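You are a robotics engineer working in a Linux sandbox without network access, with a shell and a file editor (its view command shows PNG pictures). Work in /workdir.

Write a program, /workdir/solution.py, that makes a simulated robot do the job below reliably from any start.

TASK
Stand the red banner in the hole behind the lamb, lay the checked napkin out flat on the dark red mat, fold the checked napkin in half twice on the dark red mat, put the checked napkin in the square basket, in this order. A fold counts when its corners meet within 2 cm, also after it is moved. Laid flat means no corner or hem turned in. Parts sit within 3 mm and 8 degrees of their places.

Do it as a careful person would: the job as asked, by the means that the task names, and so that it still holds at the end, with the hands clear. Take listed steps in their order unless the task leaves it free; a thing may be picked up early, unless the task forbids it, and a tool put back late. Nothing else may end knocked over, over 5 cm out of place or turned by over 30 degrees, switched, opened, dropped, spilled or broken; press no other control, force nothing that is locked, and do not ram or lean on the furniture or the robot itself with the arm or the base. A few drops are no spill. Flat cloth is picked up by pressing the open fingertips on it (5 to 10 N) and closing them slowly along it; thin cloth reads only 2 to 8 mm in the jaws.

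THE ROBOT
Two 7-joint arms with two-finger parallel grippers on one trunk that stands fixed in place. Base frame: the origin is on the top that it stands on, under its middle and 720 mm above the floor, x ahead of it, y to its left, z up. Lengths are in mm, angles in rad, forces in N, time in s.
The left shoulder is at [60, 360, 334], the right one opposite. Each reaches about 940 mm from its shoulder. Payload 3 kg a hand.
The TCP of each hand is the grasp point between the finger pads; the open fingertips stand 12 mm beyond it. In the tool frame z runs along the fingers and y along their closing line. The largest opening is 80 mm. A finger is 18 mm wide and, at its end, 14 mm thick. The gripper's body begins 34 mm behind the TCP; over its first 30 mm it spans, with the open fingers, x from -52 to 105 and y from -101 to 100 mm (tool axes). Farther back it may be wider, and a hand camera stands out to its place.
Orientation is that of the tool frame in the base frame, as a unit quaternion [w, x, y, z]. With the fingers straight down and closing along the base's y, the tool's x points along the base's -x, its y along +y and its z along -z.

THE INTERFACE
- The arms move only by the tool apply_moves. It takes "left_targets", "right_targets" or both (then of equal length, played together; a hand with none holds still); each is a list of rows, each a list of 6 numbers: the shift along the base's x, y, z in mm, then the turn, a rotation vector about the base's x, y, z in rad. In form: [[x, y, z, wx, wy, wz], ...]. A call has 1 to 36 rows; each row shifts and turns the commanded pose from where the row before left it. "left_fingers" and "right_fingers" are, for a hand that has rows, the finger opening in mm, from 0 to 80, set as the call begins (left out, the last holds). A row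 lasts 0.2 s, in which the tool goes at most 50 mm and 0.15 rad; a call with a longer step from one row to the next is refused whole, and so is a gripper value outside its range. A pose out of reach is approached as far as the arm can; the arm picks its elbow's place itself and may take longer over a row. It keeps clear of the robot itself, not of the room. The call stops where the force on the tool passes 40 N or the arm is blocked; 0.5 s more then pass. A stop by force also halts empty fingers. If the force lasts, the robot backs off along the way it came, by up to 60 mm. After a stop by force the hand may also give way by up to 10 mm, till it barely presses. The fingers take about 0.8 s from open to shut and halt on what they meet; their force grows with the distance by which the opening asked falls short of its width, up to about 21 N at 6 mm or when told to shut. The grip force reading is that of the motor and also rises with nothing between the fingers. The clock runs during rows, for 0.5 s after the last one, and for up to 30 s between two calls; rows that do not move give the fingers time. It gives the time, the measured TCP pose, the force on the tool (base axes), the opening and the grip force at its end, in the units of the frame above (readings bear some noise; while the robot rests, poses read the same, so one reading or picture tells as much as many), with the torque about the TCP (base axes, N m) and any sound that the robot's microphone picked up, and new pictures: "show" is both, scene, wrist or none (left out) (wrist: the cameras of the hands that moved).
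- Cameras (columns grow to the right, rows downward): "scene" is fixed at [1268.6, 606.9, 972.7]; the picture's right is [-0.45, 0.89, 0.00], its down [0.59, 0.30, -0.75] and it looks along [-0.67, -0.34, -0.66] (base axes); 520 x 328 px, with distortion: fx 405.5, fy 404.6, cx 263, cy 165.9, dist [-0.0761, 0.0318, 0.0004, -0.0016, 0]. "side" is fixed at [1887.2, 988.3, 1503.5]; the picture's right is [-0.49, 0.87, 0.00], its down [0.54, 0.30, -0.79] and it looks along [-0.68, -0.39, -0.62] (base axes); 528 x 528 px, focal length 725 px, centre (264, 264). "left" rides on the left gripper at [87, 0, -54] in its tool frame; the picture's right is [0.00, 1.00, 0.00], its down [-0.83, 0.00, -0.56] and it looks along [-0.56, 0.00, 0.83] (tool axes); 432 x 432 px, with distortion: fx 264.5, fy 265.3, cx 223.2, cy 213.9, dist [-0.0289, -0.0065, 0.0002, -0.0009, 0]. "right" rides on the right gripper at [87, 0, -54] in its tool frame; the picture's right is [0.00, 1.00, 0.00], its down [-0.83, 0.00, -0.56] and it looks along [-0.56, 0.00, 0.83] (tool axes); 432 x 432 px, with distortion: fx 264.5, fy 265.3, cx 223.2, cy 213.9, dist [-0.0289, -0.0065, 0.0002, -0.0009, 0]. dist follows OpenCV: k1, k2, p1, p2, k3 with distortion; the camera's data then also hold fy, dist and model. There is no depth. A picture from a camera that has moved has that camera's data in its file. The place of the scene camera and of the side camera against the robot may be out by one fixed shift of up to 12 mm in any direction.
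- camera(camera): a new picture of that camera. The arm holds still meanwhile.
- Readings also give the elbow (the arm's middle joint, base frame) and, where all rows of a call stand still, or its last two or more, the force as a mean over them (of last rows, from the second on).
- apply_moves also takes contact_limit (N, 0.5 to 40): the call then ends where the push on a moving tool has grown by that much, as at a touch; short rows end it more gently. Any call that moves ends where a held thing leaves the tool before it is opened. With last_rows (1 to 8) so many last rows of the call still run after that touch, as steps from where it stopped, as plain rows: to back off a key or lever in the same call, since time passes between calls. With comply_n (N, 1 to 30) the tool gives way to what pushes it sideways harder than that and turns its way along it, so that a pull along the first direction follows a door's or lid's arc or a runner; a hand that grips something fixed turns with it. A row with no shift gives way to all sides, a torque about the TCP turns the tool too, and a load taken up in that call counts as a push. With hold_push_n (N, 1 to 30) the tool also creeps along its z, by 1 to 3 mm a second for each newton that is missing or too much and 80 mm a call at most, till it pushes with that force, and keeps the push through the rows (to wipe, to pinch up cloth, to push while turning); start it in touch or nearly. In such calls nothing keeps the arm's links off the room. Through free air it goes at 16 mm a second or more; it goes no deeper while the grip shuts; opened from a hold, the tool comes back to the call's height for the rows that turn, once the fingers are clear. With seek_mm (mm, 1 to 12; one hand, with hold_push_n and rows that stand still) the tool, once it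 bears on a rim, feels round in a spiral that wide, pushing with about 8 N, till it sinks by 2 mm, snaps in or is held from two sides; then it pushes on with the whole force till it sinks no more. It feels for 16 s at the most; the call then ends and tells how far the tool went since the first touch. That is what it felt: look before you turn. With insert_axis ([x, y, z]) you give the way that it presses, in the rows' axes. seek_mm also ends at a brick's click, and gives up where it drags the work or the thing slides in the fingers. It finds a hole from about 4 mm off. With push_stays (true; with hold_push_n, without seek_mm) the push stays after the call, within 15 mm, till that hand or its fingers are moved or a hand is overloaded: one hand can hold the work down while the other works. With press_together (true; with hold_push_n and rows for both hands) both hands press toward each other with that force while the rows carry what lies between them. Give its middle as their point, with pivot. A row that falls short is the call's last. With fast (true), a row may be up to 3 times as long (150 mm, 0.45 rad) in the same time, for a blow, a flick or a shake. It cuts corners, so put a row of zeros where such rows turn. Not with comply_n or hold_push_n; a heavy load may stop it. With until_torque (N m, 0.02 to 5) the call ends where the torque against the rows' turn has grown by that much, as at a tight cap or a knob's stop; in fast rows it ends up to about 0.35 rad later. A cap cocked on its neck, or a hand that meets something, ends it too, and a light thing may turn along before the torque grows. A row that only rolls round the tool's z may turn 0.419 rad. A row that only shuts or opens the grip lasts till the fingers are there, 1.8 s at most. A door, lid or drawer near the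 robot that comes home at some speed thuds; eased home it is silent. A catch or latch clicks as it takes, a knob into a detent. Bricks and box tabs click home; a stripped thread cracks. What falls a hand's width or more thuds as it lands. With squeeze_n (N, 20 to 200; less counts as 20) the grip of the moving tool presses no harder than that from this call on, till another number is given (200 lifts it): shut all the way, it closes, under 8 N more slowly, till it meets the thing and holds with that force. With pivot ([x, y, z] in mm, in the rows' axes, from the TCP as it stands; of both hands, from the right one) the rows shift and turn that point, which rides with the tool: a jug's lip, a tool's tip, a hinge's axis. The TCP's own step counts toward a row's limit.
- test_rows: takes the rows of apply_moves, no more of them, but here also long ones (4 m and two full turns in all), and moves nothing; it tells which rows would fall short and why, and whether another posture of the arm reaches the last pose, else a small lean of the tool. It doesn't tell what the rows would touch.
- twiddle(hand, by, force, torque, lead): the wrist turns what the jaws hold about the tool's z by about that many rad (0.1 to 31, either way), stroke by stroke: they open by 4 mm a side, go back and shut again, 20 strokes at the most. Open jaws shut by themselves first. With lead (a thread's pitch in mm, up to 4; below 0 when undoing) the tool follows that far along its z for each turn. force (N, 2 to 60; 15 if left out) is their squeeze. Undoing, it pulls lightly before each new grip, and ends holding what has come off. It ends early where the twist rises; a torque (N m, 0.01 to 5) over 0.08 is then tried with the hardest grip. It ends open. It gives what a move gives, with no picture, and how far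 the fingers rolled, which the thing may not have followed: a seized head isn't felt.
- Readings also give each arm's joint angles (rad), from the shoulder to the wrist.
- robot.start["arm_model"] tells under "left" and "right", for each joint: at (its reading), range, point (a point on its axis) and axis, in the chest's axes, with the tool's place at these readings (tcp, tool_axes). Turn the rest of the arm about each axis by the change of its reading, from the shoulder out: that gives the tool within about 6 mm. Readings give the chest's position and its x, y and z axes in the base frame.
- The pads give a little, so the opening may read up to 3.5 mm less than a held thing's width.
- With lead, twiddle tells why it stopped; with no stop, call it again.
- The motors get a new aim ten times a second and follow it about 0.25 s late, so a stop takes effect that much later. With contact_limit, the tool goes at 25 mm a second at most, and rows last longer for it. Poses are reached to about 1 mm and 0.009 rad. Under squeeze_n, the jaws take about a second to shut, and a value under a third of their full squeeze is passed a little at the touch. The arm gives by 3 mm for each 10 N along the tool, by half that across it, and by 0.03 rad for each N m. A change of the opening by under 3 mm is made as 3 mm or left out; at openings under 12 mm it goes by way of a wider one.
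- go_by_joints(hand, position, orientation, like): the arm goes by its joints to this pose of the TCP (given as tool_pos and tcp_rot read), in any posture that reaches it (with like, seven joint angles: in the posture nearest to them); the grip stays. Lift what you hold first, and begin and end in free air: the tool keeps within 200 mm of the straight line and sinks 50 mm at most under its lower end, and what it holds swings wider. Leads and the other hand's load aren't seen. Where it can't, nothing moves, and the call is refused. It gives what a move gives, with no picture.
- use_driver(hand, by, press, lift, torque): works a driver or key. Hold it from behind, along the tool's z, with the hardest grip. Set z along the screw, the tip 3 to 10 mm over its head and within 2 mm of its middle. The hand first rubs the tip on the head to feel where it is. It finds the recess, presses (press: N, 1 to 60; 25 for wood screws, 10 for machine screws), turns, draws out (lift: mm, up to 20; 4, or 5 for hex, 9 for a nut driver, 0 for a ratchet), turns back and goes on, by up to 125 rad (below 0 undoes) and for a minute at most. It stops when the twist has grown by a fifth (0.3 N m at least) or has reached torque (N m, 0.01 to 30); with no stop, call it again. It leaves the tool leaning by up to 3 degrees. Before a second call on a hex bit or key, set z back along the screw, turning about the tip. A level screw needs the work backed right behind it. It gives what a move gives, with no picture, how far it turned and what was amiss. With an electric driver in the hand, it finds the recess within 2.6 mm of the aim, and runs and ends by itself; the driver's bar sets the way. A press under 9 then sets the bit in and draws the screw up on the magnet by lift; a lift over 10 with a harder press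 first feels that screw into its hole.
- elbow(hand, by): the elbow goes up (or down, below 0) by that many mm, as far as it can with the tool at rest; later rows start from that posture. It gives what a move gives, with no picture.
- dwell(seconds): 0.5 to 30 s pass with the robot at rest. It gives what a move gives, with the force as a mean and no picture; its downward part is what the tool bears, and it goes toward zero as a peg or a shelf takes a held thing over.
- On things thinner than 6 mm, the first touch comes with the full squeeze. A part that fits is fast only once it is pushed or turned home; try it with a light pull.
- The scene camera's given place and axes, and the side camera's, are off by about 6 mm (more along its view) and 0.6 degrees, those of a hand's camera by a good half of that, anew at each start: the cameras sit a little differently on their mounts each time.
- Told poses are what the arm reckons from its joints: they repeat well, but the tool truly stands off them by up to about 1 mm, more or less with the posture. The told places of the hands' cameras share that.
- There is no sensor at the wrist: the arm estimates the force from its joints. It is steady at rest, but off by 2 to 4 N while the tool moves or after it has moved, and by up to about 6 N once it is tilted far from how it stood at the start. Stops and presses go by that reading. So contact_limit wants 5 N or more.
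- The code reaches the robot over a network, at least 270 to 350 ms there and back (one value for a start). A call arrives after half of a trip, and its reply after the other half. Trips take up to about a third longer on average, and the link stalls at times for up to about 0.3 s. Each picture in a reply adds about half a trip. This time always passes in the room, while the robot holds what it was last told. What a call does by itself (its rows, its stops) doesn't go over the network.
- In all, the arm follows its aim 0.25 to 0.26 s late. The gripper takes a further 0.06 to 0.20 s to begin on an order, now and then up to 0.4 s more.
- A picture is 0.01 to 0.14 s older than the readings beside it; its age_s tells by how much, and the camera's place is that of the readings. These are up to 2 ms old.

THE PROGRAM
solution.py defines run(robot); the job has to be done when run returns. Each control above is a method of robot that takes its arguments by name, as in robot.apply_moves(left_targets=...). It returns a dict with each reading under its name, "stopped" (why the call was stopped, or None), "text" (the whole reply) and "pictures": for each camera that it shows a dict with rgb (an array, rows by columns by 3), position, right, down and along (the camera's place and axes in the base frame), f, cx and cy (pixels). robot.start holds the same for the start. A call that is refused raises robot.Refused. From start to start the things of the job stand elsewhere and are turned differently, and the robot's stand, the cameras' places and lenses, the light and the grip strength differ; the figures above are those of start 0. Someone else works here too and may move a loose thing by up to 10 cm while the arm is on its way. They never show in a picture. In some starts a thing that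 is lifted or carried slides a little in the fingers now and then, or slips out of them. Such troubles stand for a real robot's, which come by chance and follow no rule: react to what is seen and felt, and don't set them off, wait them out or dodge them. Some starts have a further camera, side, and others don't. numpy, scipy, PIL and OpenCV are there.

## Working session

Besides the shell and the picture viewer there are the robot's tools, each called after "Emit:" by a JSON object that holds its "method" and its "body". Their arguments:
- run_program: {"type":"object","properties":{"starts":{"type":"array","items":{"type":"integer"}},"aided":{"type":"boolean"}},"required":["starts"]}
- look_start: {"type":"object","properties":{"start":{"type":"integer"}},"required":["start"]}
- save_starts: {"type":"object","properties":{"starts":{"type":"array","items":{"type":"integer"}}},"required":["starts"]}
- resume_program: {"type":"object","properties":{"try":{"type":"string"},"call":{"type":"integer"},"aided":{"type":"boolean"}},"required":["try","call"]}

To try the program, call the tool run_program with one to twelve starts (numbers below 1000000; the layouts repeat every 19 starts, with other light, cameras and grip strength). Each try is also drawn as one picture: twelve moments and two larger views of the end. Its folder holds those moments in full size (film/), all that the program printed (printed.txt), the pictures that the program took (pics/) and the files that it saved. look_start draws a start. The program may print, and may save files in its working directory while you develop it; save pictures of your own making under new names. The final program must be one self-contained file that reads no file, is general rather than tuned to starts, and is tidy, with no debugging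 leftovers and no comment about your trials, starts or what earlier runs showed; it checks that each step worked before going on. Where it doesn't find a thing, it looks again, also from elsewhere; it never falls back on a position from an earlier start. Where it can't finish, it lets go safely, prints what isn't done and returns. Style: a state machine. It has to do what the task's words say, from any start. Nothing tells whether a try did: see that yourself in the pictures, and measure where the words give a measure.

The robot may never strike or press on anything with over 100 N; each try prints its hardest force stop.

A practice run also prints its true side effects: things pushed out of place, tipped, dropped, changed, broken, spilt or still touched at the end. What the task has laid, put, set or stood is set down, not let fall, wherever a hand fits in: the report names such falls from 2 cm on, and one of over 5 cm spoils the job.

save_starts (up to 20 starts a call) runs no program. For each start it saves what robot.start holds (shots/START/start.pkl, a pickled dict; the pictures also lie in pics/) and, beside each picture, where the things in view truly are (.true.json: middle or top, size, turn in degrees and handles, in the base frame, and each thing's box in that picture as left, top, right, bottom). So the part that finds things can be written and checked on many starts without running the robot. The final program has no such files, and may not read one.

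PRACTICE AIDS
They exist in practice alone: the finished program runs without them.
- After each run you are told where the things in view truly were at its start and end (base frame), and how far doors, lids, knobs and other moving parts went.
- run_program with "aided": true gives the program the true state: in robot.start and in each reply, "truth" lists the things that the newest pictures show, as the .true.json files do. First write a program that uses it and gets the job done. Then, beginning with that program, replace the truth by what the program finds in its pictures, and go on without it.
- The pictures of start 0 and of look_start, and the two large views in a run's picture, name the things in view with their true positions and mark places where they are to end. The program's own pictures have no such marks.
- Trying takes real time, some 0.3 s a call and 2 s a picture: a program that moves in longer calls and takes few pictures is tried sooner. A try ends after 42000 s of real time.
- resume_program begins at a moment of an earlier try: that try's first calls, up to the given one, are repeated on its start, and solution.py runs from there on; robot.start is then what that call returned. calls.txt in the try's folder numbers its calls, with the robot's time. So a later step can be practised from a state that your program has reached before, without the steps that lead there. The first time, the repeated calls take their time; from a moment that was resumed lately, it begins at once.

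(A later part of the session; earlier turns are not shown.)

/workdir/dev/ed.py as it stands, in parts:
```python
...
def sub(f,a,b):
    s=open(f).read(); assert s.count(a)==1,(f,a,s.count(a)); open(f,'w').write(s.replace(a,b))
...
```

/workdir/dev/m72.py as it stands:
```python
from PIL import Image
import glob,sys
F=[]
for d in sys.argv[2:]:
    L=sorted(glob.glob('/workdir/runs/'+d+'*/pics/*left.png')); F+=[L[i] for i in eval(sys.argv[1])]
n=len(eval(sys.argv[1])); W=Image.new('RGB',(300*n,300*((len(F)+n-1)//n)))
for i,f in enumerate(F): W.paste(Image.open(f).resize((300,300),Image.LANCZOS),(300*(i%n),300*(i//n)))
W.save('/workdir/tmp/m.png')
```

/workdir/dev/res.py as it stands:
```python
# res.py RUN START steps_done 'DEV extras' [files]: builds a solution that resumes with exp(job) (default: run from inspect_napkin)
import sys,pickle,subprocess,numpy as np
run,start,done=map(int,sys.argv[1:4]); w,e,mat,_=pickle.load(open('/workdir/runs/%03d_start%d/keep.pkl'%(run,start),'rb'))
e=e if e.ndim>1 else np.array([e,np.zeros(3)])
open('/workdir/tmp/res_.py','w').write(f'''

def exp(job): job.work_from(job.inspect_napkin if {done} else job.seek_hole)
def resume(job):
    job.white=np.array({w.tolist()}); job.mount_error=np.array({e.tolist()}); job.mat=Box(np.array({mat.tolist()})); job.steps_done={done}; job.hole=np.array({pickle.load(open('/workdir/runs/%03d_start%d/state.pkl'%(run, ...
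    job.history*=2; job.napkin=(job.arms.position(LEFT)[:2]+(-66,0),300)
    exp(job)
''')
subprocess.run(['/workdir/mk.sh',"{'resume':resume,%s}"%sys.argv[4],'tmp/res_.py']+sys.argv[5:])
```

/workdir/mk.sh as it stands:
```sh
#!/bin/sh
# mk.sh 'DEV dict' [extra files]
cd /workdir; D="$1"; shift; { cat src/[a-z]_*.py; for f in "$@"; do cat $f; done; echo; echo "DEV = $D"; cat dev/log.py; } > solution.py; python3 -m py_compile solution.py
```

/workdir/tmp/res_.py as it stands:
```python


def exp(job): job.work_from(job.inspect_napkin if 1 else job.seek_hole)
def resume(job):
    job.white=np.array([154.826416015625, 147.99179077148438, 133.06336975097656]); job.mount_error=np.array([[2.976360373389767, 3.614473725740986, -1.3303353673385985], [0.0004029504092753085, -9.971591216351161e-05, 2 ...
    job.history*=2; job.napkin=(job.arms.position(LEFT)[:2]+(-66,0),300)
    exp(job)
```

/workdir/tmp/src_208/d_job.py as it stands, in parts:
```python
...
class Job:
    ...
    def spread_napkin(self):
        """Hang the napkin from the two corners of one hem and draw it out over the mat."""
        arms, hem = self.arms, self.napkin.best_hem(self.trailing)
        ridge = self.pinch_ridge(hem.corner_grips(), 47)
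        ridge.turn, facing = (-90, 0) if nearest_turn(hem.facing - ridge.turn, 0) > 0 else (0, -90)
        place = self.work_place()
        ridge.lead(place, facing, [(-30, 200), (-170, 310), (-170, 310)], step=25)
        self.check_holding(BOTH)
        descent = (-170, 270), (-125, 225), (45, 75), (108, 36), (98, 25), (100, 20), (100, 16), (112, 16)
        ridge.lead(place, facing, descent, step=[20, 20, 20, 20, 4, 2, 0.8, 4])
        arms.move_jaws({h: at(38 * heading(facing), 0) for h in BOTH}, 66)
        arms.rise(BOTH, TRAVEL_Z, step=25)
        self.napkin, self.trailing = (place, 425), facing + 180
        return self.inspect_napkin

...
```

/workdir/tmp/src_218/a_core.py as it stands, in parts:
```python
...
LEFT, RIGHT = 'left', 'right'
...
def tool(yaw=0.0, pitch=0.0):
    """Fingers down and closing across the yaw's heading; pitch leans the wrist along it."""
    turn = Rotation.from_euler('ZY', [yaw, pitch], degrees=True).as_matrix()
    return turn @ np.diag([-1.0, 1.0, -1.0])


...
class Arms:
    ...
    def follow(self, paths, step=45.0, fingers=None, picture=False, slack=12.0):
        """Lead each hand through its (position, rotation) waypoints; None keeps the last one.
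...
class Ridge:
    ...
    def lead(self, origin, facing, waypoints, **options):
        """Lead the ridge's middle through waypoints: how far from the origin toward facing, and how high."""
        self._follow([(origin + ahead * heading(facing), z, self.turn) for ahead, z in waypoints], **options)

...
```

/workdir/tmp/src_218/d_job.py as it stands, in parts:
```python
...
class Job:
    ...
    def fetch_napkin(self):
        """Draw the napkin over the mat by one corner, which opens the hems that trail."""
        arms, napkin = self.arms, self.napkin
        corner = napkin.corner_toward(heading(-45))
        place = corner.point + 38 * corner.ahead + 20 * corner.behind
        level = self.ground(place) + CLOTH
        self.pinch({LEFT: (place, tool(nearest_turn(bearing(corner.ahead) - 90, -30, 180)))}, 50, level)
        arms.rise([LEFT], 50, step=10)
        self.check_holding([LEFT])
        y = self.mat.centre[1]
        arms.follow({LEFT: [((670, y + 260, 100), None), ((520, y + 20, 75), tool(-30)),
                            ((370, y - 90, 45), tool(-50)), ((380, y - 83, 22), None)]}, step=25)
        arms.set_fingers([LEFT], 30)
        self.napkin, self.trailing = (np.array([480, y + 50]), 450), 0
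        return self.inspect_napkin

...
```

Emit:
{"method": "resume_program", "body": {"try": "218_start417", "call": 22, "aided": true}}

```text
start 417: the program ran to its end; ended at 145 s after 26 calls; force stops 0; side effects: none; picture: runs/219_start417/film.png
truly, at the start (base frame, mm): plaster lamb middle [271.0, 226.0, 40.0], turned 153.0 degrees; easter banner middle [408.0, 218.0, 73.0], turned -81.0 degrees; checked napkin middle [599.0, 322.0, 11.0], its own corners [[504.0, 440.0, 1.0], [507.0, 224.0, 1.0], [690.0, 192.0, 1.0], [683.0, 427.0, 1.0]], 48% lying open; dark red mat top [406.0, -148.0, 4.0], turned -91.0 degrees; square basket top [361.0, 413.0, 5.0], turned -90.0 degrees; square basket middle [361.0, 413.0, 15.0], turned -90.0 degrees; white egg middle [546.0, 742.0, 71.0], turned 0.0 degrees; dye bowl middle [290.0, 750.0, 80.0], turned 0.0 degrees; white egg middle [494.0, 794.0, 71.0], turned 0.0 degrees; dark red mat middle [406.0, -148.0, 2.0], turned -91.0 degrees; banner block middle [404.0, 245.0, 12.0], turned -81.0 degrees
truly, at the end (base frame, mm): plaster lamb middle [271.0, 226.0, 40.0], turned 153.0 degrees; easter banner middle [334.0, 192.0, 71.0], turned -30.0 degrees; checked napkin middle [477.0, -43.0, 6.0], its own corners [[632.0, 112.0, 5.0], [335.0, 108.0, 11.0], [331.0, -192.0, 5.0], [627.0, -181.0, 5.0]], 100% lying open; dark red mat top [406.0, -148.0, 4.0], turned -91.0 degrees; square basket top [361.0, 413.0, 5.0], turned -90.0 degrees; small t-shirt middle [369.0, -584.0, 52.0], its own corners (two of the hem, then the upper outer ends) [[479.0, -559.0, 55.0], [476.0, -634.0, 49.0], [397.0, -651.0, 51.0], [400.0, -521.0, 52.0]], the middle of its top edge [480.0, -582.0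, 51.0], 29% lying open; folded t-shirt middle [376.0, -582.0, 31.0], turned -89.0 degrees; folded t-shirt middle [387.0, -589.0, 10.0], turned -91.0 degrees; dark red mat middle [406.0, -148.0, 2.0], turned -91.0 degrees; banner block middle [404.0, 244.0, 12.0], turned -81.0 degrees
nap 556,71,5 500,-35,5 373,-277,5 597,-217,5 top28 open0.70 d01,23,03,12,02,13=[120, 232, 291, 273, 393, 206]
flaw 28.565368298388826 7.71169350908059
nap 632,112,5 335,108,11 331,-192,5 627,-181,5 top19 open1.00 True
t=144 real 147
```

```bash
cd /workdir; python3 dev/res.py 218 417 1 "'path':[(680,260,70,None),(660,60,60,-10),(520,-50,60,-30)]" dev/x74.py
```

```text
(no output)
```

Emit:
{"method": "resume_program", "body": {"try": "218_start417", "call": 22, "aided": true}}

```text
start 417: the program ran to its end; ended at 145 s after 26 calls; force stops 0; side effects: none; picture: runs/220_start417/film.png
truly, at the start (base frame, mm): plaster lamb middle [271.0, 226.0, 40.0], turned 153.0 degrees; easter banner middle [408.0, 218.0, 73.0], turned -81.0 degrees; checked napkin middle [599.0, 322.0, 11.0], its own corners [[504.0, 440.0, 1.0], [507.0, 224.0, 1.0], [690.0, 192.0, 1.0], [683.0, 427.0, 1.0]], 48% lying open; dark red mat top [406.0, -148.0, 4.0], turned -91.0 degrees; square basket top [361.0, 413.0, 5.0], turned -90.0 degrees; square basket middle [361.0, 413.0, 15.0], turned -90.0 degrees; white egg middle [546.0, 742.0, 71.0], turned 0.0 degrees; dye bowl middle [290.0, 750.0, 80.0], turned 0.0 degrees; white egg middle [494.0, 794.0, 71.0], turned 0.0 degrees; dark red mat middle [406.0, -148.0, 2.0], turned -91.0 degrees; banner block middle [404.0, 245.0, 12.0], turned -81.0 degrees
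truly, at the end (base frame, mm): plaster lamb middle [271.0, 226.0, 40.0], turned 153.0 degrees; easter banner middle [334.0, 192.0, 71.0], turned -30.0 degrees; checked napkin middle [477.0, -46.0, 6.0], its own corners [[627.0, 114.0, 5.0], [330.0, 101.0, 5.0], [336.0, -198.0, 5.0], [627.0, -184.0, 5.0]], 99% lying open; dark red mat top [406.0, -148.0, 4.0], turned -91.0 degrees; square basket top [361.0, 413.0, 5.0], turned -90.0 degrees; small t-shirt middle [369.0, -584.0, 52.0], its own corners (two of the hem, then the upper outer ends) [[479.0, -559.0, 55.0], [476.0, -634.0, 49.0], [397.0, -651.0, 51.0], [400.0, -521.0, 52.0]], the middle of its top edge [480.0, -582.0, 51.0], 29% lying open; folded t-shirt middle [376.0, -582.0, 31.0], turned -89.0 degrees; folded t-shirt middle [387.0, -589.0, 10.0], turned -91.0 degrees; dark red mat middle [406.0, -148.0, 2.0], turned -91.0 degrees; banner block middle [404.0, 244.0, 12.0], turned -81.0 degrees
nap 621,13,5 428,1,5 362,-275,5 590,-284,5 top33 open0.74 d01,23,03,12,02,13=[193, 228, 299, 284, 387, 328]
flaw 7.0428754141511485 -6.5934576467433885
nap 627,114,5 330,101,5 336,-198,5 627,-184,5 top19 open0.99 True
t=145 real 150
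```

```bash
cd /workdir; python3 dev/res.py 218 417 1 "'path':[(700,280,230,None),(620,150,260,-15),(500,10,180,-30)]" dev/x74.py
```

```text
(no output)
```

Emit:
{"method": "resume_program", "body": {"try": "218_start417", "call": 22, "aided": true}}

```text
start 417: the program ran to its end; ended at 93 s after 9 calls; force stops 0; side effects: none; picture: runs/221_start417/film.png
truly, at the start (base frame, mm): plaster lamb middle [271.0, 226.0, 40.0], turned 153.0 degrees; easter banner middle [408.0, 218.0, 73.0], turned -81.0 degrees; checked napkin middle [599.0, 322.0, 11.0], its own corners [[504.0, 440.0, 1.0], [507.0, 224.0, 1.0], [690.0, 192.0, 1.0], [683.0, 427.0, 1.0]], 48% lying open; dark red mat top [406.0, -148.0, 4.0], turned -91.0 degrees; square basket top [361.0, 413.0, 5.0], turned -90.0 degrees; square basket middle [361.0, 413.0, 15.0], turned -90.0 degrees; white egg middle [546.0, 742.0, 71.0], turned 0.0 degrees; dye bowl middle [290.0, 750.0, 80.0], turned 0.0 degrees; white egg middle [494.0, 794.0, 71.0], turned 0.0 degrees; dark red mat middle [406.0, -148.0, 2.0], turned -91.0 degrees; banner block middle [404.0, 245.0, 12.0], turned -81.0 degrees
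truly, at the end (base frame, mm): plaster lamb middle [271.0, 226.0, 40.0], turned 153.0 degrees; easter banner middle [334.0, 192.0, 71.0], turned -30.0 degrees; checked napkin middle [469.0, -113.0, 12.0], its own corners [[549.0, 72.0, 5.0], [553.0, -101.0, 5.0], [371.0, -278.0, 5.0], [561.0, -103.0, 5.0]], 45% lying open; dark red mat top [406.0, -148.0, 4.0], turned -91.0 degrees; square basket top [361.0, 413.0, 5.0], turned -90.0 degrees; small t-shirt middle [369.0, -584.0, 52.0], its own corners (two of the hem, then the upper outer ends) [[479.0, -559.0, 55.0], [476.0, -634.0, 49.0], [397.0, -651.0, 51.0], [400.0, -521.0, 52.0]], the middle of its top edge [480.0, -582.0, 51.0], 29% lying open; folded t-shirt middle [376.0, -582.0, 31.0], turned -89.0 degrees; folded t-shirt middle [387.0, -589.0, 10.0], turned -91.0 degrees; dark red mat middle [406.0, -148.0, 2.0], turned -91.0 degrees
nap 549,72,5 553,-101,5 371,-278,5 561,-103,5 top37 open0.45 d01,23,03,12,02,13=[173, 258, 175, 254, 393, 8]
Traceback (most recent call last):
  File "solution.py", line 1551, in run
    if 'resume' in DEV: DEV['resume'](job)
                        ~~~~~~~~~~~~~^^^^^
  File "solution.py", line 1451, in resume
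    exp(job)
    ~~~^^^^^
  File "solution.py", line 1464, in exp
    hem = self.napkin.best_hem(0); print('flaw', hem.flaw(), hem.facing)
                                                 ^^^^^^^^
AttributeError: 'NoneType' object has no attribute 'flaw'

t=92 real 53
```

```bash
cd /workdir; sed -i 's/^n=4/n=len(eval(sys.argv[1]))/' dev/m72.py; python3 dev/m72.py "[-3,-2,-1]" 219 220 221
```

```text
(no output)
```

View /workdir/tmp/m.png

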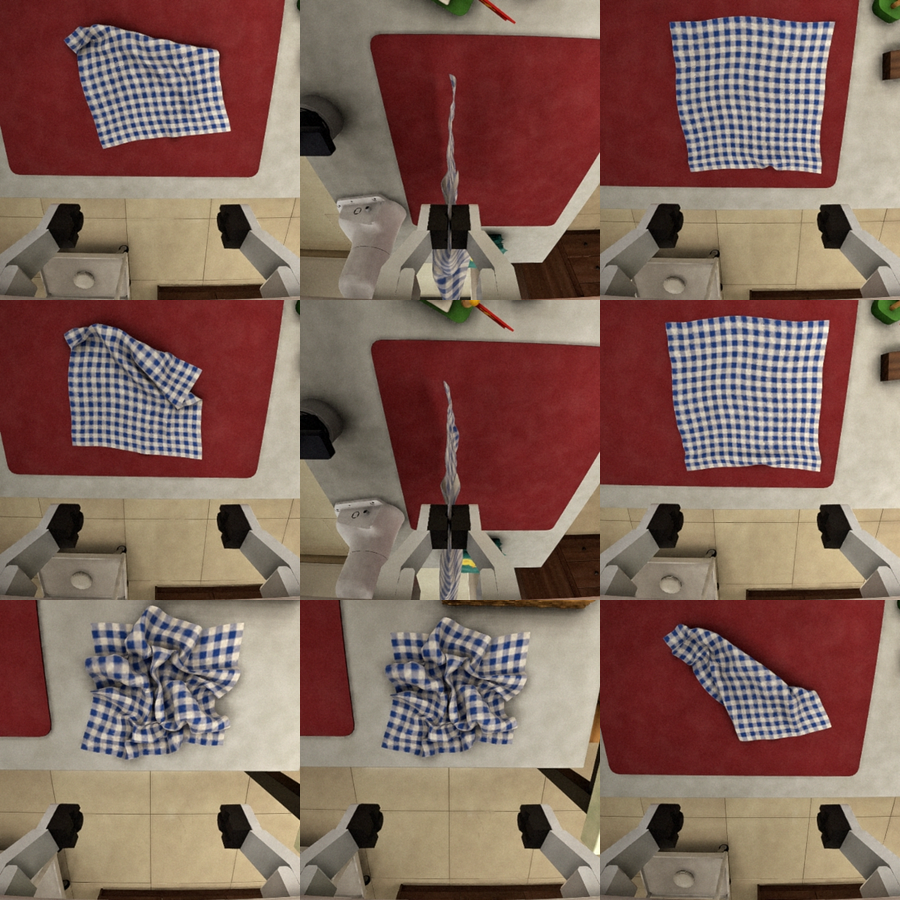

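```bash
cd /workdir; cp tmp/src_208/d_job.py src/; cd dev; cat > e51.py <<'E'
from ed import *
sub(D,'''        """Draw the napkin over the mat by one corner, which opens the hems that trail."""
''','''        """Draw the napkin onto the mat by one corner, low and straight at first, which opens the hems that trail."""
''')
sub(D,"""        arms.follow({LEFT: [((670, y + 260, 100), None), ((520, y + 20, 75), tool(-30)),
                            ((370, y - 90, 45), tool(-50)), ((380, y - 83, 22), None)]}, step=25)
""","""        arms.follow({LEFT: [((680, y + 260, 70), None), ((660, y + 60, 60), tool(-10)), ((520, y - 50, 60), tool(-30)),
                            ((370, y - 90, 45), tool(-50)), ((380, y - 83, 22), None)]}, step=25)
""")
sub(D,"np.array([480, y + 50])","np.array([490, y + 15])")
sub(D,"""        descent = (-170, 270), (-125, 225), (45, 75), (108, 36), (98, 25), (100, 20), (100, 16), (112, 16)
        ridge.lead(place, facing, descent, step=[20, 20, 20, 20, 4, 2, 0.8, 4])
""","""        descent = (-170, 274), (-135, 263), (-100, 243), (-65, 210), (45, 80), (108, 36)
        landing = (98, 25), (100, 20), (100, 16), (112, 16)
        ridge.lead(place, facing, descent + landing, step=[20] * len(descent) + [4, 2, 0.8, 4])
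""")
E
PYTHONPATH=. python3 e51.py; cd ..; ./mk.sh "{}"
```

```text
(no output)
```

Emit:
{"method": "run_program", "body": {"starts": [428,429,430,431,432,433,434,435,436,437,443,446], "aided": true}}

```text
start 428: the program ran to its end; ended at 450 s after 141 calls; force stops 0; side effects: none; picture: runs/222_start428/film.png
truly, at the start (base frame, mm): plaster lamb middle [241.0, 214.0, 40.0], turned 162.0 degrees; easter banner middle [447.0, 212.0, 73.0], turned -98.0 degrees; checked napkin middle [599.0, 322.0, 11.0], its own corners [[504.0, 440.0, 1.0], [507.0, 224.0, 1.0], [690.0, 192.0, 1.0], [683.0, 427.0, 1.0]], 48% lying open; dark red mat top [405.0, -152.0, 4.0], turned -91.0 degrees; square basket top [361.0, 413.0, 5.0], turned -90.0 degrees; square basket middle [361.0, 413.0, 15.0], turned -90.0 degrees; white egg middle [546.0, 742.0, 71.0], turned 0.0 degrees; dye bowl middle [290.0, 750.0, 80.0], turned 0.0 degrees; white egg middle [494.0, 794.0, 71.0], turned 0.0 degrees; banner block middle [451.0, 239.0, 12.0], turned -98.0 degrees; dark red mat middle [405.0, -152.0, 2.0], turned -91.0 degrees; boiled egg tray middle [520.0, 820.0, 50.0], turned 90.0 degrees; white egg middle [546.0, 846.0, 71.0], turned 0.0 degrees
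truly, at the end (base frame, mm): plaster lamb middle [242.0, 214.0, 40.0], turned 162.0 degrees; easter banner middle [304.0, 182.0, 71.0], turned -42.0 degrees; checked napkin middle [359.0, 403.0, 11.0], its own corners [[282.0, 343.0, 16.0], [292.0, 334.0, 11.0], [294.0, 337.0, 9.0], [289.0, 336.0, 7.0]], 24% lying open; dark red mat top [405.0, -152.0, 4.0], turned -91.0 degrees; square basket top [364.0, 411.0, 5.0], turned -90.0 degrees; small t-shirt middle [369.0, -584.0, 52.0], its own corners (two of the hem, then the upper outer ends) [[479.0, -559.0, 55.0], [476.0, -634.0, 49.0], [397.0, -651.0, 51.0], [400.0, -521.0, 52.0]], the middle of its top edge [480.0, -582.0, 51.0], 29% lying open; banner block middle [451.0, 239.0, 12.0], turned -98.0 degrees; folded t-shirt middle [376.0, -582.0, 31.0], turned -89.0 degrees; folded t-shirt middle [387.0, -589.0, 10.0], turned -91.0 degrees; square basket middle [364.0, 411.0, 15.0], turned -90.0 degrees
The job is done.
seek plan [0.48] fetc [0.74] spre Ul [0.99] fold [0.52/3,10] fold [0.27/23(-7,-10,0)(-11,-21,1)(-7,-20,3)] nip_ [0.26/9 g6] brin lay_ Ur [0.25/14 g12] [0.25/14] retu [0.24/15(-7,-7,-9)(-6,-12,-7)(-9,-10,-5)] t=450 real 848

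start 429: the program ran to its end; ended at 456 s after 142 calls; force stops 0; side effects: none; picture: runs/222_start429/film.png
truly, at the start (base frame, mm): plaster lamb middle [214.0, 226.0, 40.0], turned 154.0 degrees; easter banner middle [355.0, 222.0, 73.0], turned -94.0 degrees; checked napkin middle [599.0, 322.0, 11.0], its own corners [[504.0, 440.0, 1.0], [507.0, 224.0, 1.0], [690.0, 192.0, 1.0], [683.0, 427.0, 1.0]], 48% lying open; dark red mat top [414.0, -150.0, 4.0], turned -90.0 degrees; square basket top [361.0, 413.0, 5.0], turned -90.0 degrees; square basket middle [361.0, 413.0, 15.0], turned -90.0 degrees; white egg middle [546.0, 742.0, 71.0], turned 0.0 degrees; dark red mat middle [414.0, -150.0, 2.0], turned -90.0 degrees; dye bowl middle [290.0, 750.0, 80.0], turned 0.0 degrees; white egg middle [494.0, 794.0, 71.0], turned 0.0 degrees; banner block middle [357.0, 249.0, 12.0], turned -94.0 degrees; boiled egg tray middle [520.0, 820.0, 50.0], turned 90.0 degrees; white egg middle [546.0, 846.0, 71.0], turned 0.0 degrees
truly, at the end (base frame, mm): plaster lamb middle [214.0, 226.0, 40.0], turned 154.0 degrees; easter banner middle [276.0, 188.0, 71.0], turned -40.0 degrees; checked napkin middle [352.0, 399.0, 13.0], its own corners [[283.0, 339.0, 13.0], [279.0, 343.0, 15.0], [285.0, 342.0, 19.0], [286.0, 336.0, 10.0]], 24% lying open; dark red mat top [414.0, -150.0, 4.0], turned -90.0 degrees; square basket top [360.0, 411.0, 5.0], turned -91.0 degrees; small t-shirt middle [369.0, -584.0, 52.0], its own corners (two of the hem, then the upper outer ends) [[479.0, -559.0, 55.0], [476.0, -634.0, 49.0], [397.0, -651.0, 51.0], [400.0, -521.0, 52.0]], the middle of its top edge [480.0, -582.0, 51.0], 29% lying open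; folded t-shirt middle [376.0, -582.0, 31.0], turned -89.0 degrees; folded t-shirt middle [387.0, -589.0, 10.0], turned -91.0 degrees; banner block middle [358.0, 249.0, 12.0], turned -94.0 degrees; square basket middle [360.0, 411.0, 15.0], turned -91.0 degrees
The job is done.
seek plan Ul [0.48] fetc [0.74] spre [1.00] fold [0.52/9,10] fold [0.29/23(-5,-9,0)(-10,-20,1)(-5,-21,9)] nip_ [0.27/15 g4] brin lay_ Ur [0.24/12 g1] [0.24/12] retu [0.24/11(-3,-3,-3)(3,-2,6)(4,4,2)] t=456 real 893

start 430: the program ran to its end; ended at 439 s after 139 calls; force stops 0; side effects: none; picture: runs/222_start430/film.png
truly, at the start (base frame, mm): plaster lamb middle [257.0, 237.0, 40.0], turned 166.0 degrees; easter banner middle [459.0, 201.0, 73.0], turned -88.0 degrees; checked napkin middle [599.0, 322.0, 11.0], its own corners [[504.0, 440.0, 1.0], [507.0, 224.0, 1.0], [690.0, 192.0, 1.0], [683.0, 427.0, 1.0]], 48% lying open; dark red mat top [417.0, -155.0, 4.0], turned -90.0 degrees; square basket top [361.0, 413.0, 5.0], turned -90.0 degrees; square basket middle [361.0, 413.0, 15.0], turned -90.0 degrees; banner block middle [457.0, 228.0, 12.0], turned -87.0 degrees; white egg middle [546.0, 742.0, 71.0], turned 0.0 degrees; dark red mat middle [417.0, -155.0, 2.0], turned -90.0 degrees; white egg middle [494.0, 794.0, 71.0], turned 0.0 degrees; dye bowl middle [290.0, 750.0, 80.0], turned 0.0 degrees
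truly, at the end (base frame, mm): plaster lamb middle [257.0, 238.0, 40.0], turned 166.0 degrees; easter banner middle [325.0, 214.0, 71.0], turned -30.0 degrees; checked napkin middle [358.0, 400.0, 13.0], its own corners [[285.0, 345.0, 8.0], [293.0, 334.0, 7.0], [293.0, 338.0, 7.0], [290.0, 339.0, 7.0]], 24% lying open; dark red mat top [417.0, -155.0, 4.0], turned -90.0 degrees; square basket top [360.0, 410.0, 5.0], turned -90.0 degrees; small t-shirt middle [369.0, -584.0, 52.0], its own corners (two of the hem, then the upper outer ends) [[479.0, -559.0, 55.0], [476.0, -634.0, 49.0], [397.0, -651.0, 51.0], [400.0, -521.0, 52.0]], the middle of its top edge [480.0, -582.0, 51.0], 29% lying open; folded t-shirt middle [376.0, -582.0, 31.0], turned -89.0 degrees; banner block middle [457.0, 228.0, 12.0], turned -87.0 degrees; folded t-shirt middle [387.0, -589.0, 10.0], turned -91.0 degrees; square basket middle [360.0, 410.0, 15.0], turned -90.0 degrees
The job is done.
seek plan [0.48] fetc [0.76] spre [0.99] fold [0.52/8,9] fold [0.27/25(-6,-9,0)(-14,-20,1)(-11,-22,7)] nip_ [0.26/7 g5] brin lay_ Ur [0.25/11 g9] [0.25/11] retu [0.24/14(-6,-5,-1)(-7,-8,-1)(-11,-8,-1)] t=439 real 830

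start 431: the program ran to its end; ended at 443 s after 138 calls; force stops 0; side effects: none; picture: runs/222_start431/film.png
truly, at the start (base frame, mm): plaster lamb middle [285.0, 226.0, 40.0], turned -171.0 degrees; easter banner middle [445.0, 206.0, 73.0], turned -69.0 degrees; checked napkin middle [599.0, 322.0, 11.0], its own corners [[504.0, 440.0, 1.0], [507.0, 224.0, 1.0], [690.0, 192.0, 1.0], [683.0, 427.0, 1.0]], 48% lying open; dark red mat top [447.0, -157.0, 4.0], turned -90.0 degrees; square basket top [361.0, 413.0, 5.0], turned -90.0 degrees; square basket middle [361.0, 413.0, 15.0], turned -90.0 degrees; banner block middle [435.0, 232.0, 12.0], turned -69.0 degrees; white egg middle [546.0, 742.0, 71.0], turned 0.0 degrees; dark red mat middle [447.0, -157.0, 2.0], turned -90.0 degrees; white egg middle [494.0, 794.0, 71.0], turned 0.0 degrees; dye bowl middle [290.0, 750.0, 80.0], turned 0.0 degrees
truly, at the end (base frame, mm): plaster lamb middle [285.0, 227.0, 40.0], turned -171.0 degrees; easter banner middle [355.0, 223.0, 71.0], turned -21.0 degrees; checked napkin middle [354.0, 403.0, 15.0], its own corners [[295.0, 343.0, 6.0], [282.0, 337.0, 6.0], [282.0, 341.0, 9.0], [300.0, 342.0, 6.0]], 23% lying open; dark red mat top [447.0, -157.0, 4.0], turned -90.0 degrees; square basket top [361.0, 412.0, 5.0], turned -90.0 degrees; small t-shirt middle [369.0, -584.0, 52.0], its own corners (two of the hem, then the upper outer ends) [[479.0, -559.0, 55.0], [476.0, -634.0, 49.0], [397.0, -651.0, 51.0], [400.0, -521.0, 52.0]], the middle of its top edge [480.0, -582.0, 51.0], 29% lying open; folded t-shirt middle [376.0, -582.0, 31.0], turned -89.0 degrees; banner block middle [436.0, 231.0, 12.0], turned -69.0 degrees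; folded t-shirt middle [387.0, -589.0, 10.0], turned -91.0 degrees; square basket middle [361.0, 412.0, 15.0], turned -90.0 degrees; dark red mat middle [447.0, -157.0, 2.0], turned -90.0 degrees
The job is done.
seek plan [0.48] fetc [0.75] spre Ur [1.00] fold [0.53/3,8] fold [0.27/23(-7,-14,0)(-16,-16,1)(-12,-15,4)] nip_ [0.26/18 g6] brin lay_ [0.24/19 g5] [0.24/19] retu [0.23/19(-1,-5,0)(-2,13,3)(-6,13,0)] t=443 real 838

start 432: the program ran to its end; ended at 452 s after 140 calls; force stops 0; side effects: none; picture: runs/222_start432/film.png
truly, at the start (base frame, mm): plaster lamb middle [251.0, 217.0, 40.0], turned -159.0 degrees; easter banner middle [406.0, 202.0, 73.0], turned -100.0 degrees; checked napkin middle [599.0, 322.0, 11.0], its own corners [[504.0, 440.0, 1.0], [507.0, 224.0, 1.0], [690.0, 192.0, 1.0], [683.0, 427.0, 1.0]], 48% lying open; dark red mat top [420.0, -154.0, 4.0], turned -91.0 degrees; square basket top [361.0, 413.0, 5.0], turned -90.0 degrees; dark red mat middle [420.0, -154.0, 2.0], turned -91.0 degrees; square basket middle [361.0, 413.0, 15.0], turned -90.0 degrees; banner block middle [411.0, 229.0, 12.0], turned -100.0 degrees
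truly, at the end (base frame, mm): plaster lamb middle [251.0, 217.0, 40.0], turned -159.0 degrees; easter banner middle [315.0, 217.0, 71.0], turned -37.0 degrees; checked napkin middle [355.0, 393.0, 16.0], its own corners [[281.0, 345.0, 6.0], [275.0, 342.0, 32.0], [285.0, 344.0, 28.0], [289.0, 336.0, 6.0]], 22% lying open; dark red mat top [420.0, -154.0, 4.0], turned -91.0 degrees; square basket top [360.0, 410.0, 5.0], turned -90.0 degrees; small t-shirt middle [369.0, -584.0, 52.0], its own corners (two of the hem, then the upper outer ends) [[479.0, -559.0, 55.0], [476.0, -634.0, 49.0], [397.0, -651.0, 51.0], [400.0, -521.0, 52.0]], the middle of its top edge [480.0, -582.0, 51.0], 29% lying open; folded t-shirt middle [376.0, -582.0, 31.0], turned -89.0 degrees; banner block middle [408.0, 229.0, 12.0], turned -99.0 degrees; folded t-shirt middle [387.0, -589.0, 10.0], turned -91.0 degrees; square basket middle [360.0, 410.0, 15.0], turned -90.0 degrees
The job is done.
seek plan [0.48] fetc [0.76] spre [1.00] fold [0.51/8,10] fold [0.27/27(-8,-13,0)(-16,-18,1)(-11,-23,9)] nip_ [0.27/13 g8] brin lay_ Ur [0.23/31 g12] [0.23/31] retu [0.22/30(-9,-8,0)(-1,-4,22)(-3,6,26)] t=452 real 854

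start 433: the program ran to its end; ended at 452 s after 138 calls; force stops 0; side effects: none; picture: runs/222_start433/film.png
truly, at the start (base frame, mm): plaster lamb middle [286.0, 211.0, 40.0], turned -159.0 degrees; easter banner middle [460.0, 209.0, 73.0], turned -105.0 degrees; checked napkin middle [599.0, 322.0, 11.0], its own corners [[504.0, 440.0, 1.0], [507.0, 224.0, 1.0], [690.0, 192.0, 1.0], [683.0, 427.0, 1.0]], 48% lying open; dark red mat top [432.0, -155.0, 4.0], turned -90.0 degrees; square basket top [361.0, 413.0, 5.0], turned -90.0 degrees; square basket middle [361.0, 413.0, 15.0], turned -90.0 degrees; white egg middle [546.0, 742.0, 71.0], turned 0.0 degrees; dark red mat middle [432.0, -155.0, 2.0], turned -90.0 degrees; white egg middle [494.0, 794.0, 71.0], turned 0.0 degrees; dye bowl middle [290.0, 750.0, 80.0], turned 0.0 degrees; banner block middle [467.0, 235.0, 12.0], turned -105.0 degrees; boiled egg tray middle [520.0, 820.0, 50.0], turned 90.0 degrees; white egg middle [546.0, 846.0, 71.0], turned 0.0 degrees
truly, at the end (base frame, mm): plaster lamb middle [286.0, 211.0, 40.0], turned -159.0 degrees; easter banner middle [352.0, 218.0, 71.0], turned -20.0 degrees; checked napkin middle [350.0, 403.0, 13.0], its own corners [[281.0, 343.0, 10.0], [288.0, 337.0, 11.0], [285.0, 339.0, 8.0], [283.0, 339.0, 7.0]], 23% lying open; dark red mat top [432.0, -155.0, 4.0], turned -90.0 degrees; square basket top [361.0, 413.0, 5.0], turned -90.0 degrees; small t-shirt middle [369.0, -584.0, 52.0], its own corners (two of the hem, then the upper outer ends) [[479.0, -559.0, 55.0], [476.0, -634.0, 49.0], [397.0, -651.0, 51.0], [400.0, -521.0, 52.0]], the middle of its top edge [480.0, -582.0, 51.0], 29% lying open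; banner block middle [469.0, 234.0, 12.0], turned -106.0 degrees; folded t-shirt middle [376.0, -582.0, 31.0], turned -89.0 degrees; folded t-shirt middle [387.0, -589.0, 10.0], turned -91.0 degrees; square basket middle [361.0, 413.0, 15.0], turned -90.0 degrees
The job is done.
seek plan [0.48] fetc [0.75] spre [1.00] fold [0.52/6,11] fold [0.29/26(-8,-10,0)(-16,-21,1)(-11,-19,3)] nip_ [0.27/10 g10] brin lay_ Ur [0.24/9 g6] [0.24/9] retu [0.23/9(-4,-2,-3)(-4,-4,-2)(-6,-7,1)] t=452 real 841

start 434: the program ran to its end; ended at 442 s after 140 calls; force stops 0; side effects: none; picture: runs/222_start434/film.png
truly, at the start (base frame, mm): plaster lamb middle [229.0, 228.0, 40.0], turned -163.0 degrees; easter banner middle [341.0, 224.0, 73.0], turned -95.0 degrees; checked napkin middle [599.0, 322.0, 11.0], its own corners [[504.0, 440.0, 1.0], [507.0, 224.0, 1.0], [690.0, 192.0, 1.0], [683.0, 427.0, 1.0]], 48% lying open; dark red mat top [404.0, -149.0, 4.0], turned -91.0 degrees; square basket top [361.0, 413.0, 5.0], turned -90.0 degrees; dark red mat middle [404.0, -149.0, 2.0], turned -91.0 degrees; square basket middle [361.0, 413.0, 15.0], turned -90.0 degrees; white egg middle [546.0, 742.0, 71.0], turned 0.0 degrees; banner block middle [343.0, 251.0, 12.0], turned -95.0 degrees; white egg middle [494.0, 794.0, 71.0], turned 0.0 degrees; dye bowl middle [290.0, 750.0, 80.0], turned 0.0 degrees
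truly, at the end (base frame, mm): plaster lamb middle [229.0, 228.0, 40.0], turned -163.0 degrees; easter banner middle [294.0, 226.0, 71.0], turned -34.0 degrees; checked napkin middle [364.0, 399.0, 14.0], its own corners [[286.0, 344.0, 10.0], [288.0, 336.0, 11.0], [289.0, 341.0, 11.0], [288.0, 340.0, 9.0]], 24% lying open; dark red mat top [404.0, -149.0, 4.0], turned -91.0 degrees; square basket top [363.0, 410.0, 5.0], turned -90.0 degrees; small t-shirt middle [369.0, -584.0, 52.0], its own corners (two of the hem, then the upper outer ends) [[479.0, -559.0, 55.0], [476.0, -634.0, 49.0], [397.0, -651.0, 51.0], [400.0, -521.0, 52.0]], the middle of its top edge [480.0, -582.0, 51.0], 29% lying open; folded t-shirt middle [376.0, -582.0, 31.0], turned -89.0 degrees; folded t-shirt middle [387.0, -589.0, 10.0], turned -91.0 degrees; banner block middle [342.0, 251.0, 12.0], turned -94.0 degrees; square basket middle [363.0, 410.0, 15.0], turned -90.0 degrees
The job is done.
seek plan Ul [0.48] fetc [0.75] spre [1.00] fold [0.53/9,10] fold [0.27/24(-6,-13,0)(-8,-20,1)(-4,-21,10)] nip_ [0.26/10 g6] brin lay_ Ur [0.24/8 g5] [0.24/8] retu [0.24/8(-4,-2,-1)(-3,-3,1)(-8,-2,1)] t=441 real 842

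start 435: the program ran to its end; ended at 461 s after 141 calls; force stops 0; side effects: none; picture: runs/222_start435/film.png
truly, at the start (base frame, mm): plaster lamb middle [267.0, 217.0, 40.0], turned -179.0 degrees; easter banner middle [392.0, 206.0, 73.0], turned -73.0 degrees; checked napkin middle [599.0, 322.0, 11.0], its own corners [[504.0, 440.0, 1.0], [507.0, 224.0, 1.0], [690.0, 192.0, 1.0], [683.0, 427.0, 1.0]], 48% lying open; dark red mat top [424.0, -152.0, 4.0], turned -92.0 degrees; square basket top [361.0, 413.0, 5.0], turned -90.0 degrees; square basket middle [361.0, 413.0, 15.0], turned -90.0 degrees; white egg middle [546.0, 742.0, 71.0], turned 0.0 degrees; dark red mat middle [424.0, -152.0, 2.0], turned -92.0 degrees; banner block middle [383.0, 232.0, 12.0], turned -73.0 degrees; white egg middle [494.0, 794.0, 71.0], turned 0.0 degrees; dye bowl middle [290.0, 750.0, 80.0], turned 0.0 degrees; boiled egg tray middle [520.0, 820.0, 50.0], turned 90.0 degrees; white egg middle [546.0, 846.0, 71.0], turned 0.0 degrees
truly, at the end (base frame, mm): plaster lamb middle [267.0, 217.0, 40.0], turned -179.0 degrees; easter banner middle [335.0, 204.0, 71.0], turned -29.0 degrees; checked napkin middle [355.0, 398.0, 16.0], its own corners [[291.0, 343.0, 13.0], [289.0, 332.0, 27.0], [291.0, 338.0, 6.0], [295.0, 340.0, 6.0]], 23% lying open; dark red mat top [424.0, -152.0, 4.0], turned -92.0 degrees; square basket top [360.0, 411.0, 5.0], turned -90.0 degrees; small t-shirt middle [369.0, -584.0, 52.0], its own corners (two of the hem, then the upper outer ends) [[479.0, -559.0, 55.0], [476.0, -634.0, 49.0], [397.0, -651.0, 51.0], [400.0, -521.0, 52.0]], the middle of its top edge [480.0, -582.0, 51.0], 29% lying open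; folded t-shirt middle [376.0, -582.0, 31.0], turned -89.0 degrees; folded t-shirt middle [387.0, -589.0, 10.0], turned -91.0 degrees; banner block middle [383.0, 231.0, 12.0], turned -73.0 degrees; square basket middle [360.0, 411.0, 15.0], turned -90.0 degrees
The job is done.
seek plan [0.48] fetc [0.66] spre [1.00] stro [1.00] fold [0.52/8,11] fold [0.26/18(-8,-8,0)(-14,-11,0)(-11,-11,8)] nip_ [0.26/23 g8] brin lay_ Ur [0.23/24 g8] [0.23/24] retu [0.23/23(-3,-4,-7)(-5,0,-7)(-11,2,14)] t=461 real 897

start 436: the program ran to its end; ended at 455 s after 139 calls; force stops 0; side effects: none; picture: runs/222_start436/film.png
truly, at the start (base frame, mm): plaster lamb middle [271.0, 226.0, 40.0], turned 153.0 degrees; easter banner middle [408.0, 218.0, 73.0], turned -81.0 degrees; checked napkin middle [599.0, 322.0, 11.0], its own corners [[504.0, 440.0, 1.0], [507.0, 224.0, 1.0], [690.0, 192.0, 1.0], [683.0, 427.0, 1.0]], 48% lying open; dark red mat top [406.0, -148.0, 4.0], turned -91.0 degrees; square basket top [361.0, 413.0, 5.0], turned -90.0 degrees; dark red mat middle [406.0, -148.0, 2.0], turned -91.0 degrees; banner block middle [404.0, 245.0, 12.0], turned -81.0 degrees; square basket middle [361.0, 413.0, 15.0], turned -90.0 degrees; white egg middle [546.0, 742.0, 71.0], turned 0.0 degrees; white egg middle [494.0, 794.0, 71.0], turned 0.0 degrees; dye bowl middle [290.0, 750.0, 80.0], turned 0.0 degrees
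truly, at the end (base frame, mm): plaster lamb middle [271.0, 226.0, 40.0], turned 153.0 degrees; easter banner middle [334.0, 192.0, 71.0], turned -31.0 degrees; checked napkin middle [350.0, 401.0, 16.0], its own corners [[282.0, 335.0, 19.0], [291.0, 329.0, 10.0], [289.0, 337.0, 12.0], [291.0, 336.0, 8.0]], 24% lying open; dark red mat top [406.0, -148.0, 4.0], turned -91.0 degrees; square basket top [359.0, 412.0, 5.0], turned -90.0 degrees; small t-shirt middle [369.0, -584.0, 52.0], its own corners (two of the hem, then the upper outer ends) [[479.0, -559.0, 55.0], [476.0, -634.0, 49.0], [397.0, -651.0, 51.0], [400.0, -521.0, 52.0]], the middle of its top edge [480.0, -582.0, 51.0], 29% lying open; folded t-shirt middle [376.0, -582.0, 31.0], turned -89.0 degrees; banner block middle [405.0, 244.0, 12.0], turned -82.0 degrees; folded t-shirt middle [387.0, -589.0, 10.0], turned -91.0 degrees; square basket middle [359.0, 412.0, 15.0], turned -90.0 degrees
The job is done.
seek plan [0.48] fetc [0.70] spre [1.00] fold [0.52/5,10] fold [0.27/25(-8,-16,0)(-13,-21,0)(-10,-21,3)] nip_ [0.25/12 g12] brin lay_ Ur [0.24/15 g8] [0.24/15] retu [0.24/14(1,-9,-11)(2,-7,-7)(-6,-9,-9)] t=455 real 866

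start 437: the program ran to its end; ended at 450 s after 139 calls; force stops 0; side effects: none; picture: runs/222_start437/film.png
truly, at the start (base frame, mm): plaster lamb middle [226.0, 230.0, 40.0], turned 152.0 degrees; easter banner middle [435.0, 214.0, 73.0], turned -84.0 degrees; checked napkin middle [599.0, 322.0, 11.0], its own corners [[504.0, 440.0, 1.0], [507.0, 224.0, 1.0], [690.0, 192.0, 1.0], [683.0, 427.0, 1.0]], 48% lying open; dark red mat top [447.0, -151.0, 4.0], turned -90.0 degrees; square basket top [361.0, 413.0, 5.0], turned -90.0 degrees; dark red mat middle [447.0, -151.0, 2.0], turned -90.0 degrees; square basket middle [361.0, 413.0, 15.0], turned -90.0 degrees; banner block middle [432.0, 241.0, 12.0], turned -84.0 degrees; white egg middle [546.0, 742.0, 71.0], turned 0.0 degrees; white egg middle [494.0, 794.0, 71.0], turned 0.0 degrees
truly, at the end (base frame, mm): plaster lamb middle [226.0, 231.0, 40.0], turned 152.0 degrees; easter banner middle [287.0, 195.0, 71.0], turned -33.0 degrees; checked napkin middle [357.0, 408.0, 13.0], its own corners [[287.0, 343.0, 6.0], [286.0, 342.0, 14.0], [297.0, 338.0, 19.0], [293.0, 338.0, 6.0]], 25% lying open; dark red mat top [447.0, -151.0, 4.0], turned -90.0 degrees; square basket top [360.0, 413.0, 5.0], turned -90.0 degrees; small t-shirt middle [369.0, -584.0, 52.0], its own corners (two of the hem, then the upper outer ends) [[479.0, -559.0, 55.0], [476.0, -634.0, 49.0], [397.0, -651.0, 51.0], [400.0, -521.0, 52.0]], the middle of its top edge [480.0, -582.0, 51.0], 29% lying open; folded t-shirt middle [376.0, -582.0, 31.0], turned -89.0 degrees; banner block middle [432.0, 241.0, 12.0], turned -84.0 degrees; folded t-shirt middle [387.0, -589.0, 10.0], turned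 -91.0 degrees; square basket middle [360.0, 413.0, 15.0], turned -90.0 degrees
The job is done.
seek plan [0.48] fetc [0.76] spre Ul [0.99] fold [0.52/8,9] fold Ur [0.28/24(-9,-13,0)(-14,-18,0)(-11,-21,8)] nip_ [0.26/17 g7] brin lay_ [0.26/17 g7] [0.26/17] retu [0.25/17(-5,-6,0)(-5,-10,13)(-1,1,8)] t=450 real 854

start 443: the program ran to its end; ended at 463 s after 144 calls; force stops 0; side effects: none; picture: runs/222_start443/film.png
truly, at the start (base frame, mm): plaster lamb middle [268.0, 437.0, 40.0], turned 177.0 degrees; easter banner middle [476.0, 413.0, 73.0], turned -57.0 degrees; checked napkin middle [599.0, 522.0, 11.0], its own corners [[504.0, 640.0, 1.0], [507.0, 424.0, 1.0], [690.0, 392.0, 1.0], [683.0, 627.0, 1.0]], 48% lying open; dark red mat top [394.0, 46.0, 4.0], turned -91.0 degrees; square basket top [361.0, 613.0, 5.0], turned -90.0 degrees; dark red mat middle [394.0, 46.0, 2.0], turned -91.0 degrees; dye bowl middle [290.0, 950.0, 80.0], turned 0.0 degrees; square basket middle [361.0, 613.0, 15.0], turned -90.0 degrees
truly, at the end (base frame, mm): plaster lamb middle [269.0, 437.0, 40.0], turned 177.0 degrees; easter banner middle [340.0, 441.0, 71.0], turned 14.0 degrees; checked napkin middle [357.0, 601.0, 14.0], its own corners [[288.0, 542.0, 18.0], [294.0, 535.0, 14.0], [294.0, 536.0, 13.0], [294.0, 539.0, 10.0]], 24% lying open; dark red mat top [394.0, 46.0, 4.0], turned -91.0 degrees; square basket top [363.0, 612.0, 5.0], turned -90.0 degrees; small t-shirt middle [369.0, -384.0, 52.0], its own corners (two of the hem, then the upper outer ends) [[479.0, -360.0, 55.0], [476.0, -435.0, 49.0], [397.0, -451.0, 51.0], [400.0, -322.0, 52.0]], the middle of its top edge [480.0, -382.0, 49.0], 28% lying open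; folded t-shirt middle [376.0, -382.0, 31.0], turned -89.0 degrees; folded t-shirt middle [387.0, -389.0, 10.0], turned -91.0 degrees; banner block middle [462.0, 435.0, 12.0], turned -57.0 degrees; dark red mat middle [394.0, 46.0, 2.0], turned -91.0 degrees
The job is done.
seek plan Ul [0.48] fetc [0.77] spre [1.00] fold [0.52/6,8] fold Ul [0.27/30(-11,-19,0)(-20,-23,1)(-14,-24,7)] nip_ [0.26/11 g9] brin lay_ Ur [0.23/11 g6] Ul [0.23/11] retu [0.24/10(-3,-6,-8)(-6,-6,-5)(-7,-6,-4)] t=462 real 952

start 446: the program ran to its end; ended at 458 s after 143 calls; force stops 0; side effects: none; picture: runs/222_start446/film.png
truly, at the start (base frame, mm): plaster lamb middle [278.0, 445.0, 40.0], turned 171.0 degrees; easter banner middle [438.0, 410.0, 73.0], turned -93.0 degrees; checked napkin middle [599.0, 522.0, 11.0], its own corners [[504.0, 640.0, 1.0], [507.0, 424.0, 1.0], [690.0, 392.0, 1.0], [683.0, 627.0, 1.0]], 48% lying open; dark red mat top [394.0, 48.0, 4.0], turned -92.0 degrees; square basket top [361.0, 613.0, 5.0], turned -90.0 degrees; dye bowl middle [290.0, 950.0, 80.0], turned 0.0 degrees; dark red mat middle [394.0, 48.0, 2.0], turned -92.0 degrees; square basket middle [361.0, 613.0, 15.0], turned -90.0 degrees
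truly, at the end (base frame, mm): plaster lamb middle [277.0, 444.0, 40.0], turned 171.0 degrees; easter banner middle [347.0, 447.0, 71.0], turned 20.0 degrees; checked napkin middle [352.0, 610.0, 10.0], its own corners [[280.0, 546.0, 20.0], [284.0, 540.0, 17.0], [289.0, 542.0, 13.0], [287.0, 542.0, 13.0]], 26% lying open; dark red mat top [394.0, 48.0, 4.0], turned -92.0 degrees; square basket top [361.0, 612.0, 5.0], turned -90.0 degrees; small t-shirt middle [369.0, -384.0, 52.0], its own corners (two of the hem, then the upper outer ends) [[479.0, -359.0, 55.0], [476.0, -435.0, 49.0], [397.0, -451.0, 51.0], [400.0, -322.0, 52.0]], the middle of its top edge [481.0, -383.0, 51.0], 29% lying open; folded t-shirt middle [376.0, -382.0, 31.0], turned -89.0 degrees; folded t-shirt middle [387.0, -389.0, 10.0], turned -91.0 degrees; banner block middle [441.0, 435.0, 12.0], turned -102.0 degrees; dark red mat middle [394.0, 48.0, 2.0], turned -92.0 degrees
The job is done.
seek plan Ul [0.48] fetc [0.78] spre [1.00] fold [0.52/6,9] fold Ul [0.27/23(-6,-11,0)(-10,-21,1)(-7,-20,7)] nip_ [0.27/9 g6] brin lay_ Ur [0.26/12 g5] Ul [0.26/12] retu [0.26/12(-4,-7,-7)(-4,-9,-7)(-6,-4,-3)] t=458 real 951
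```

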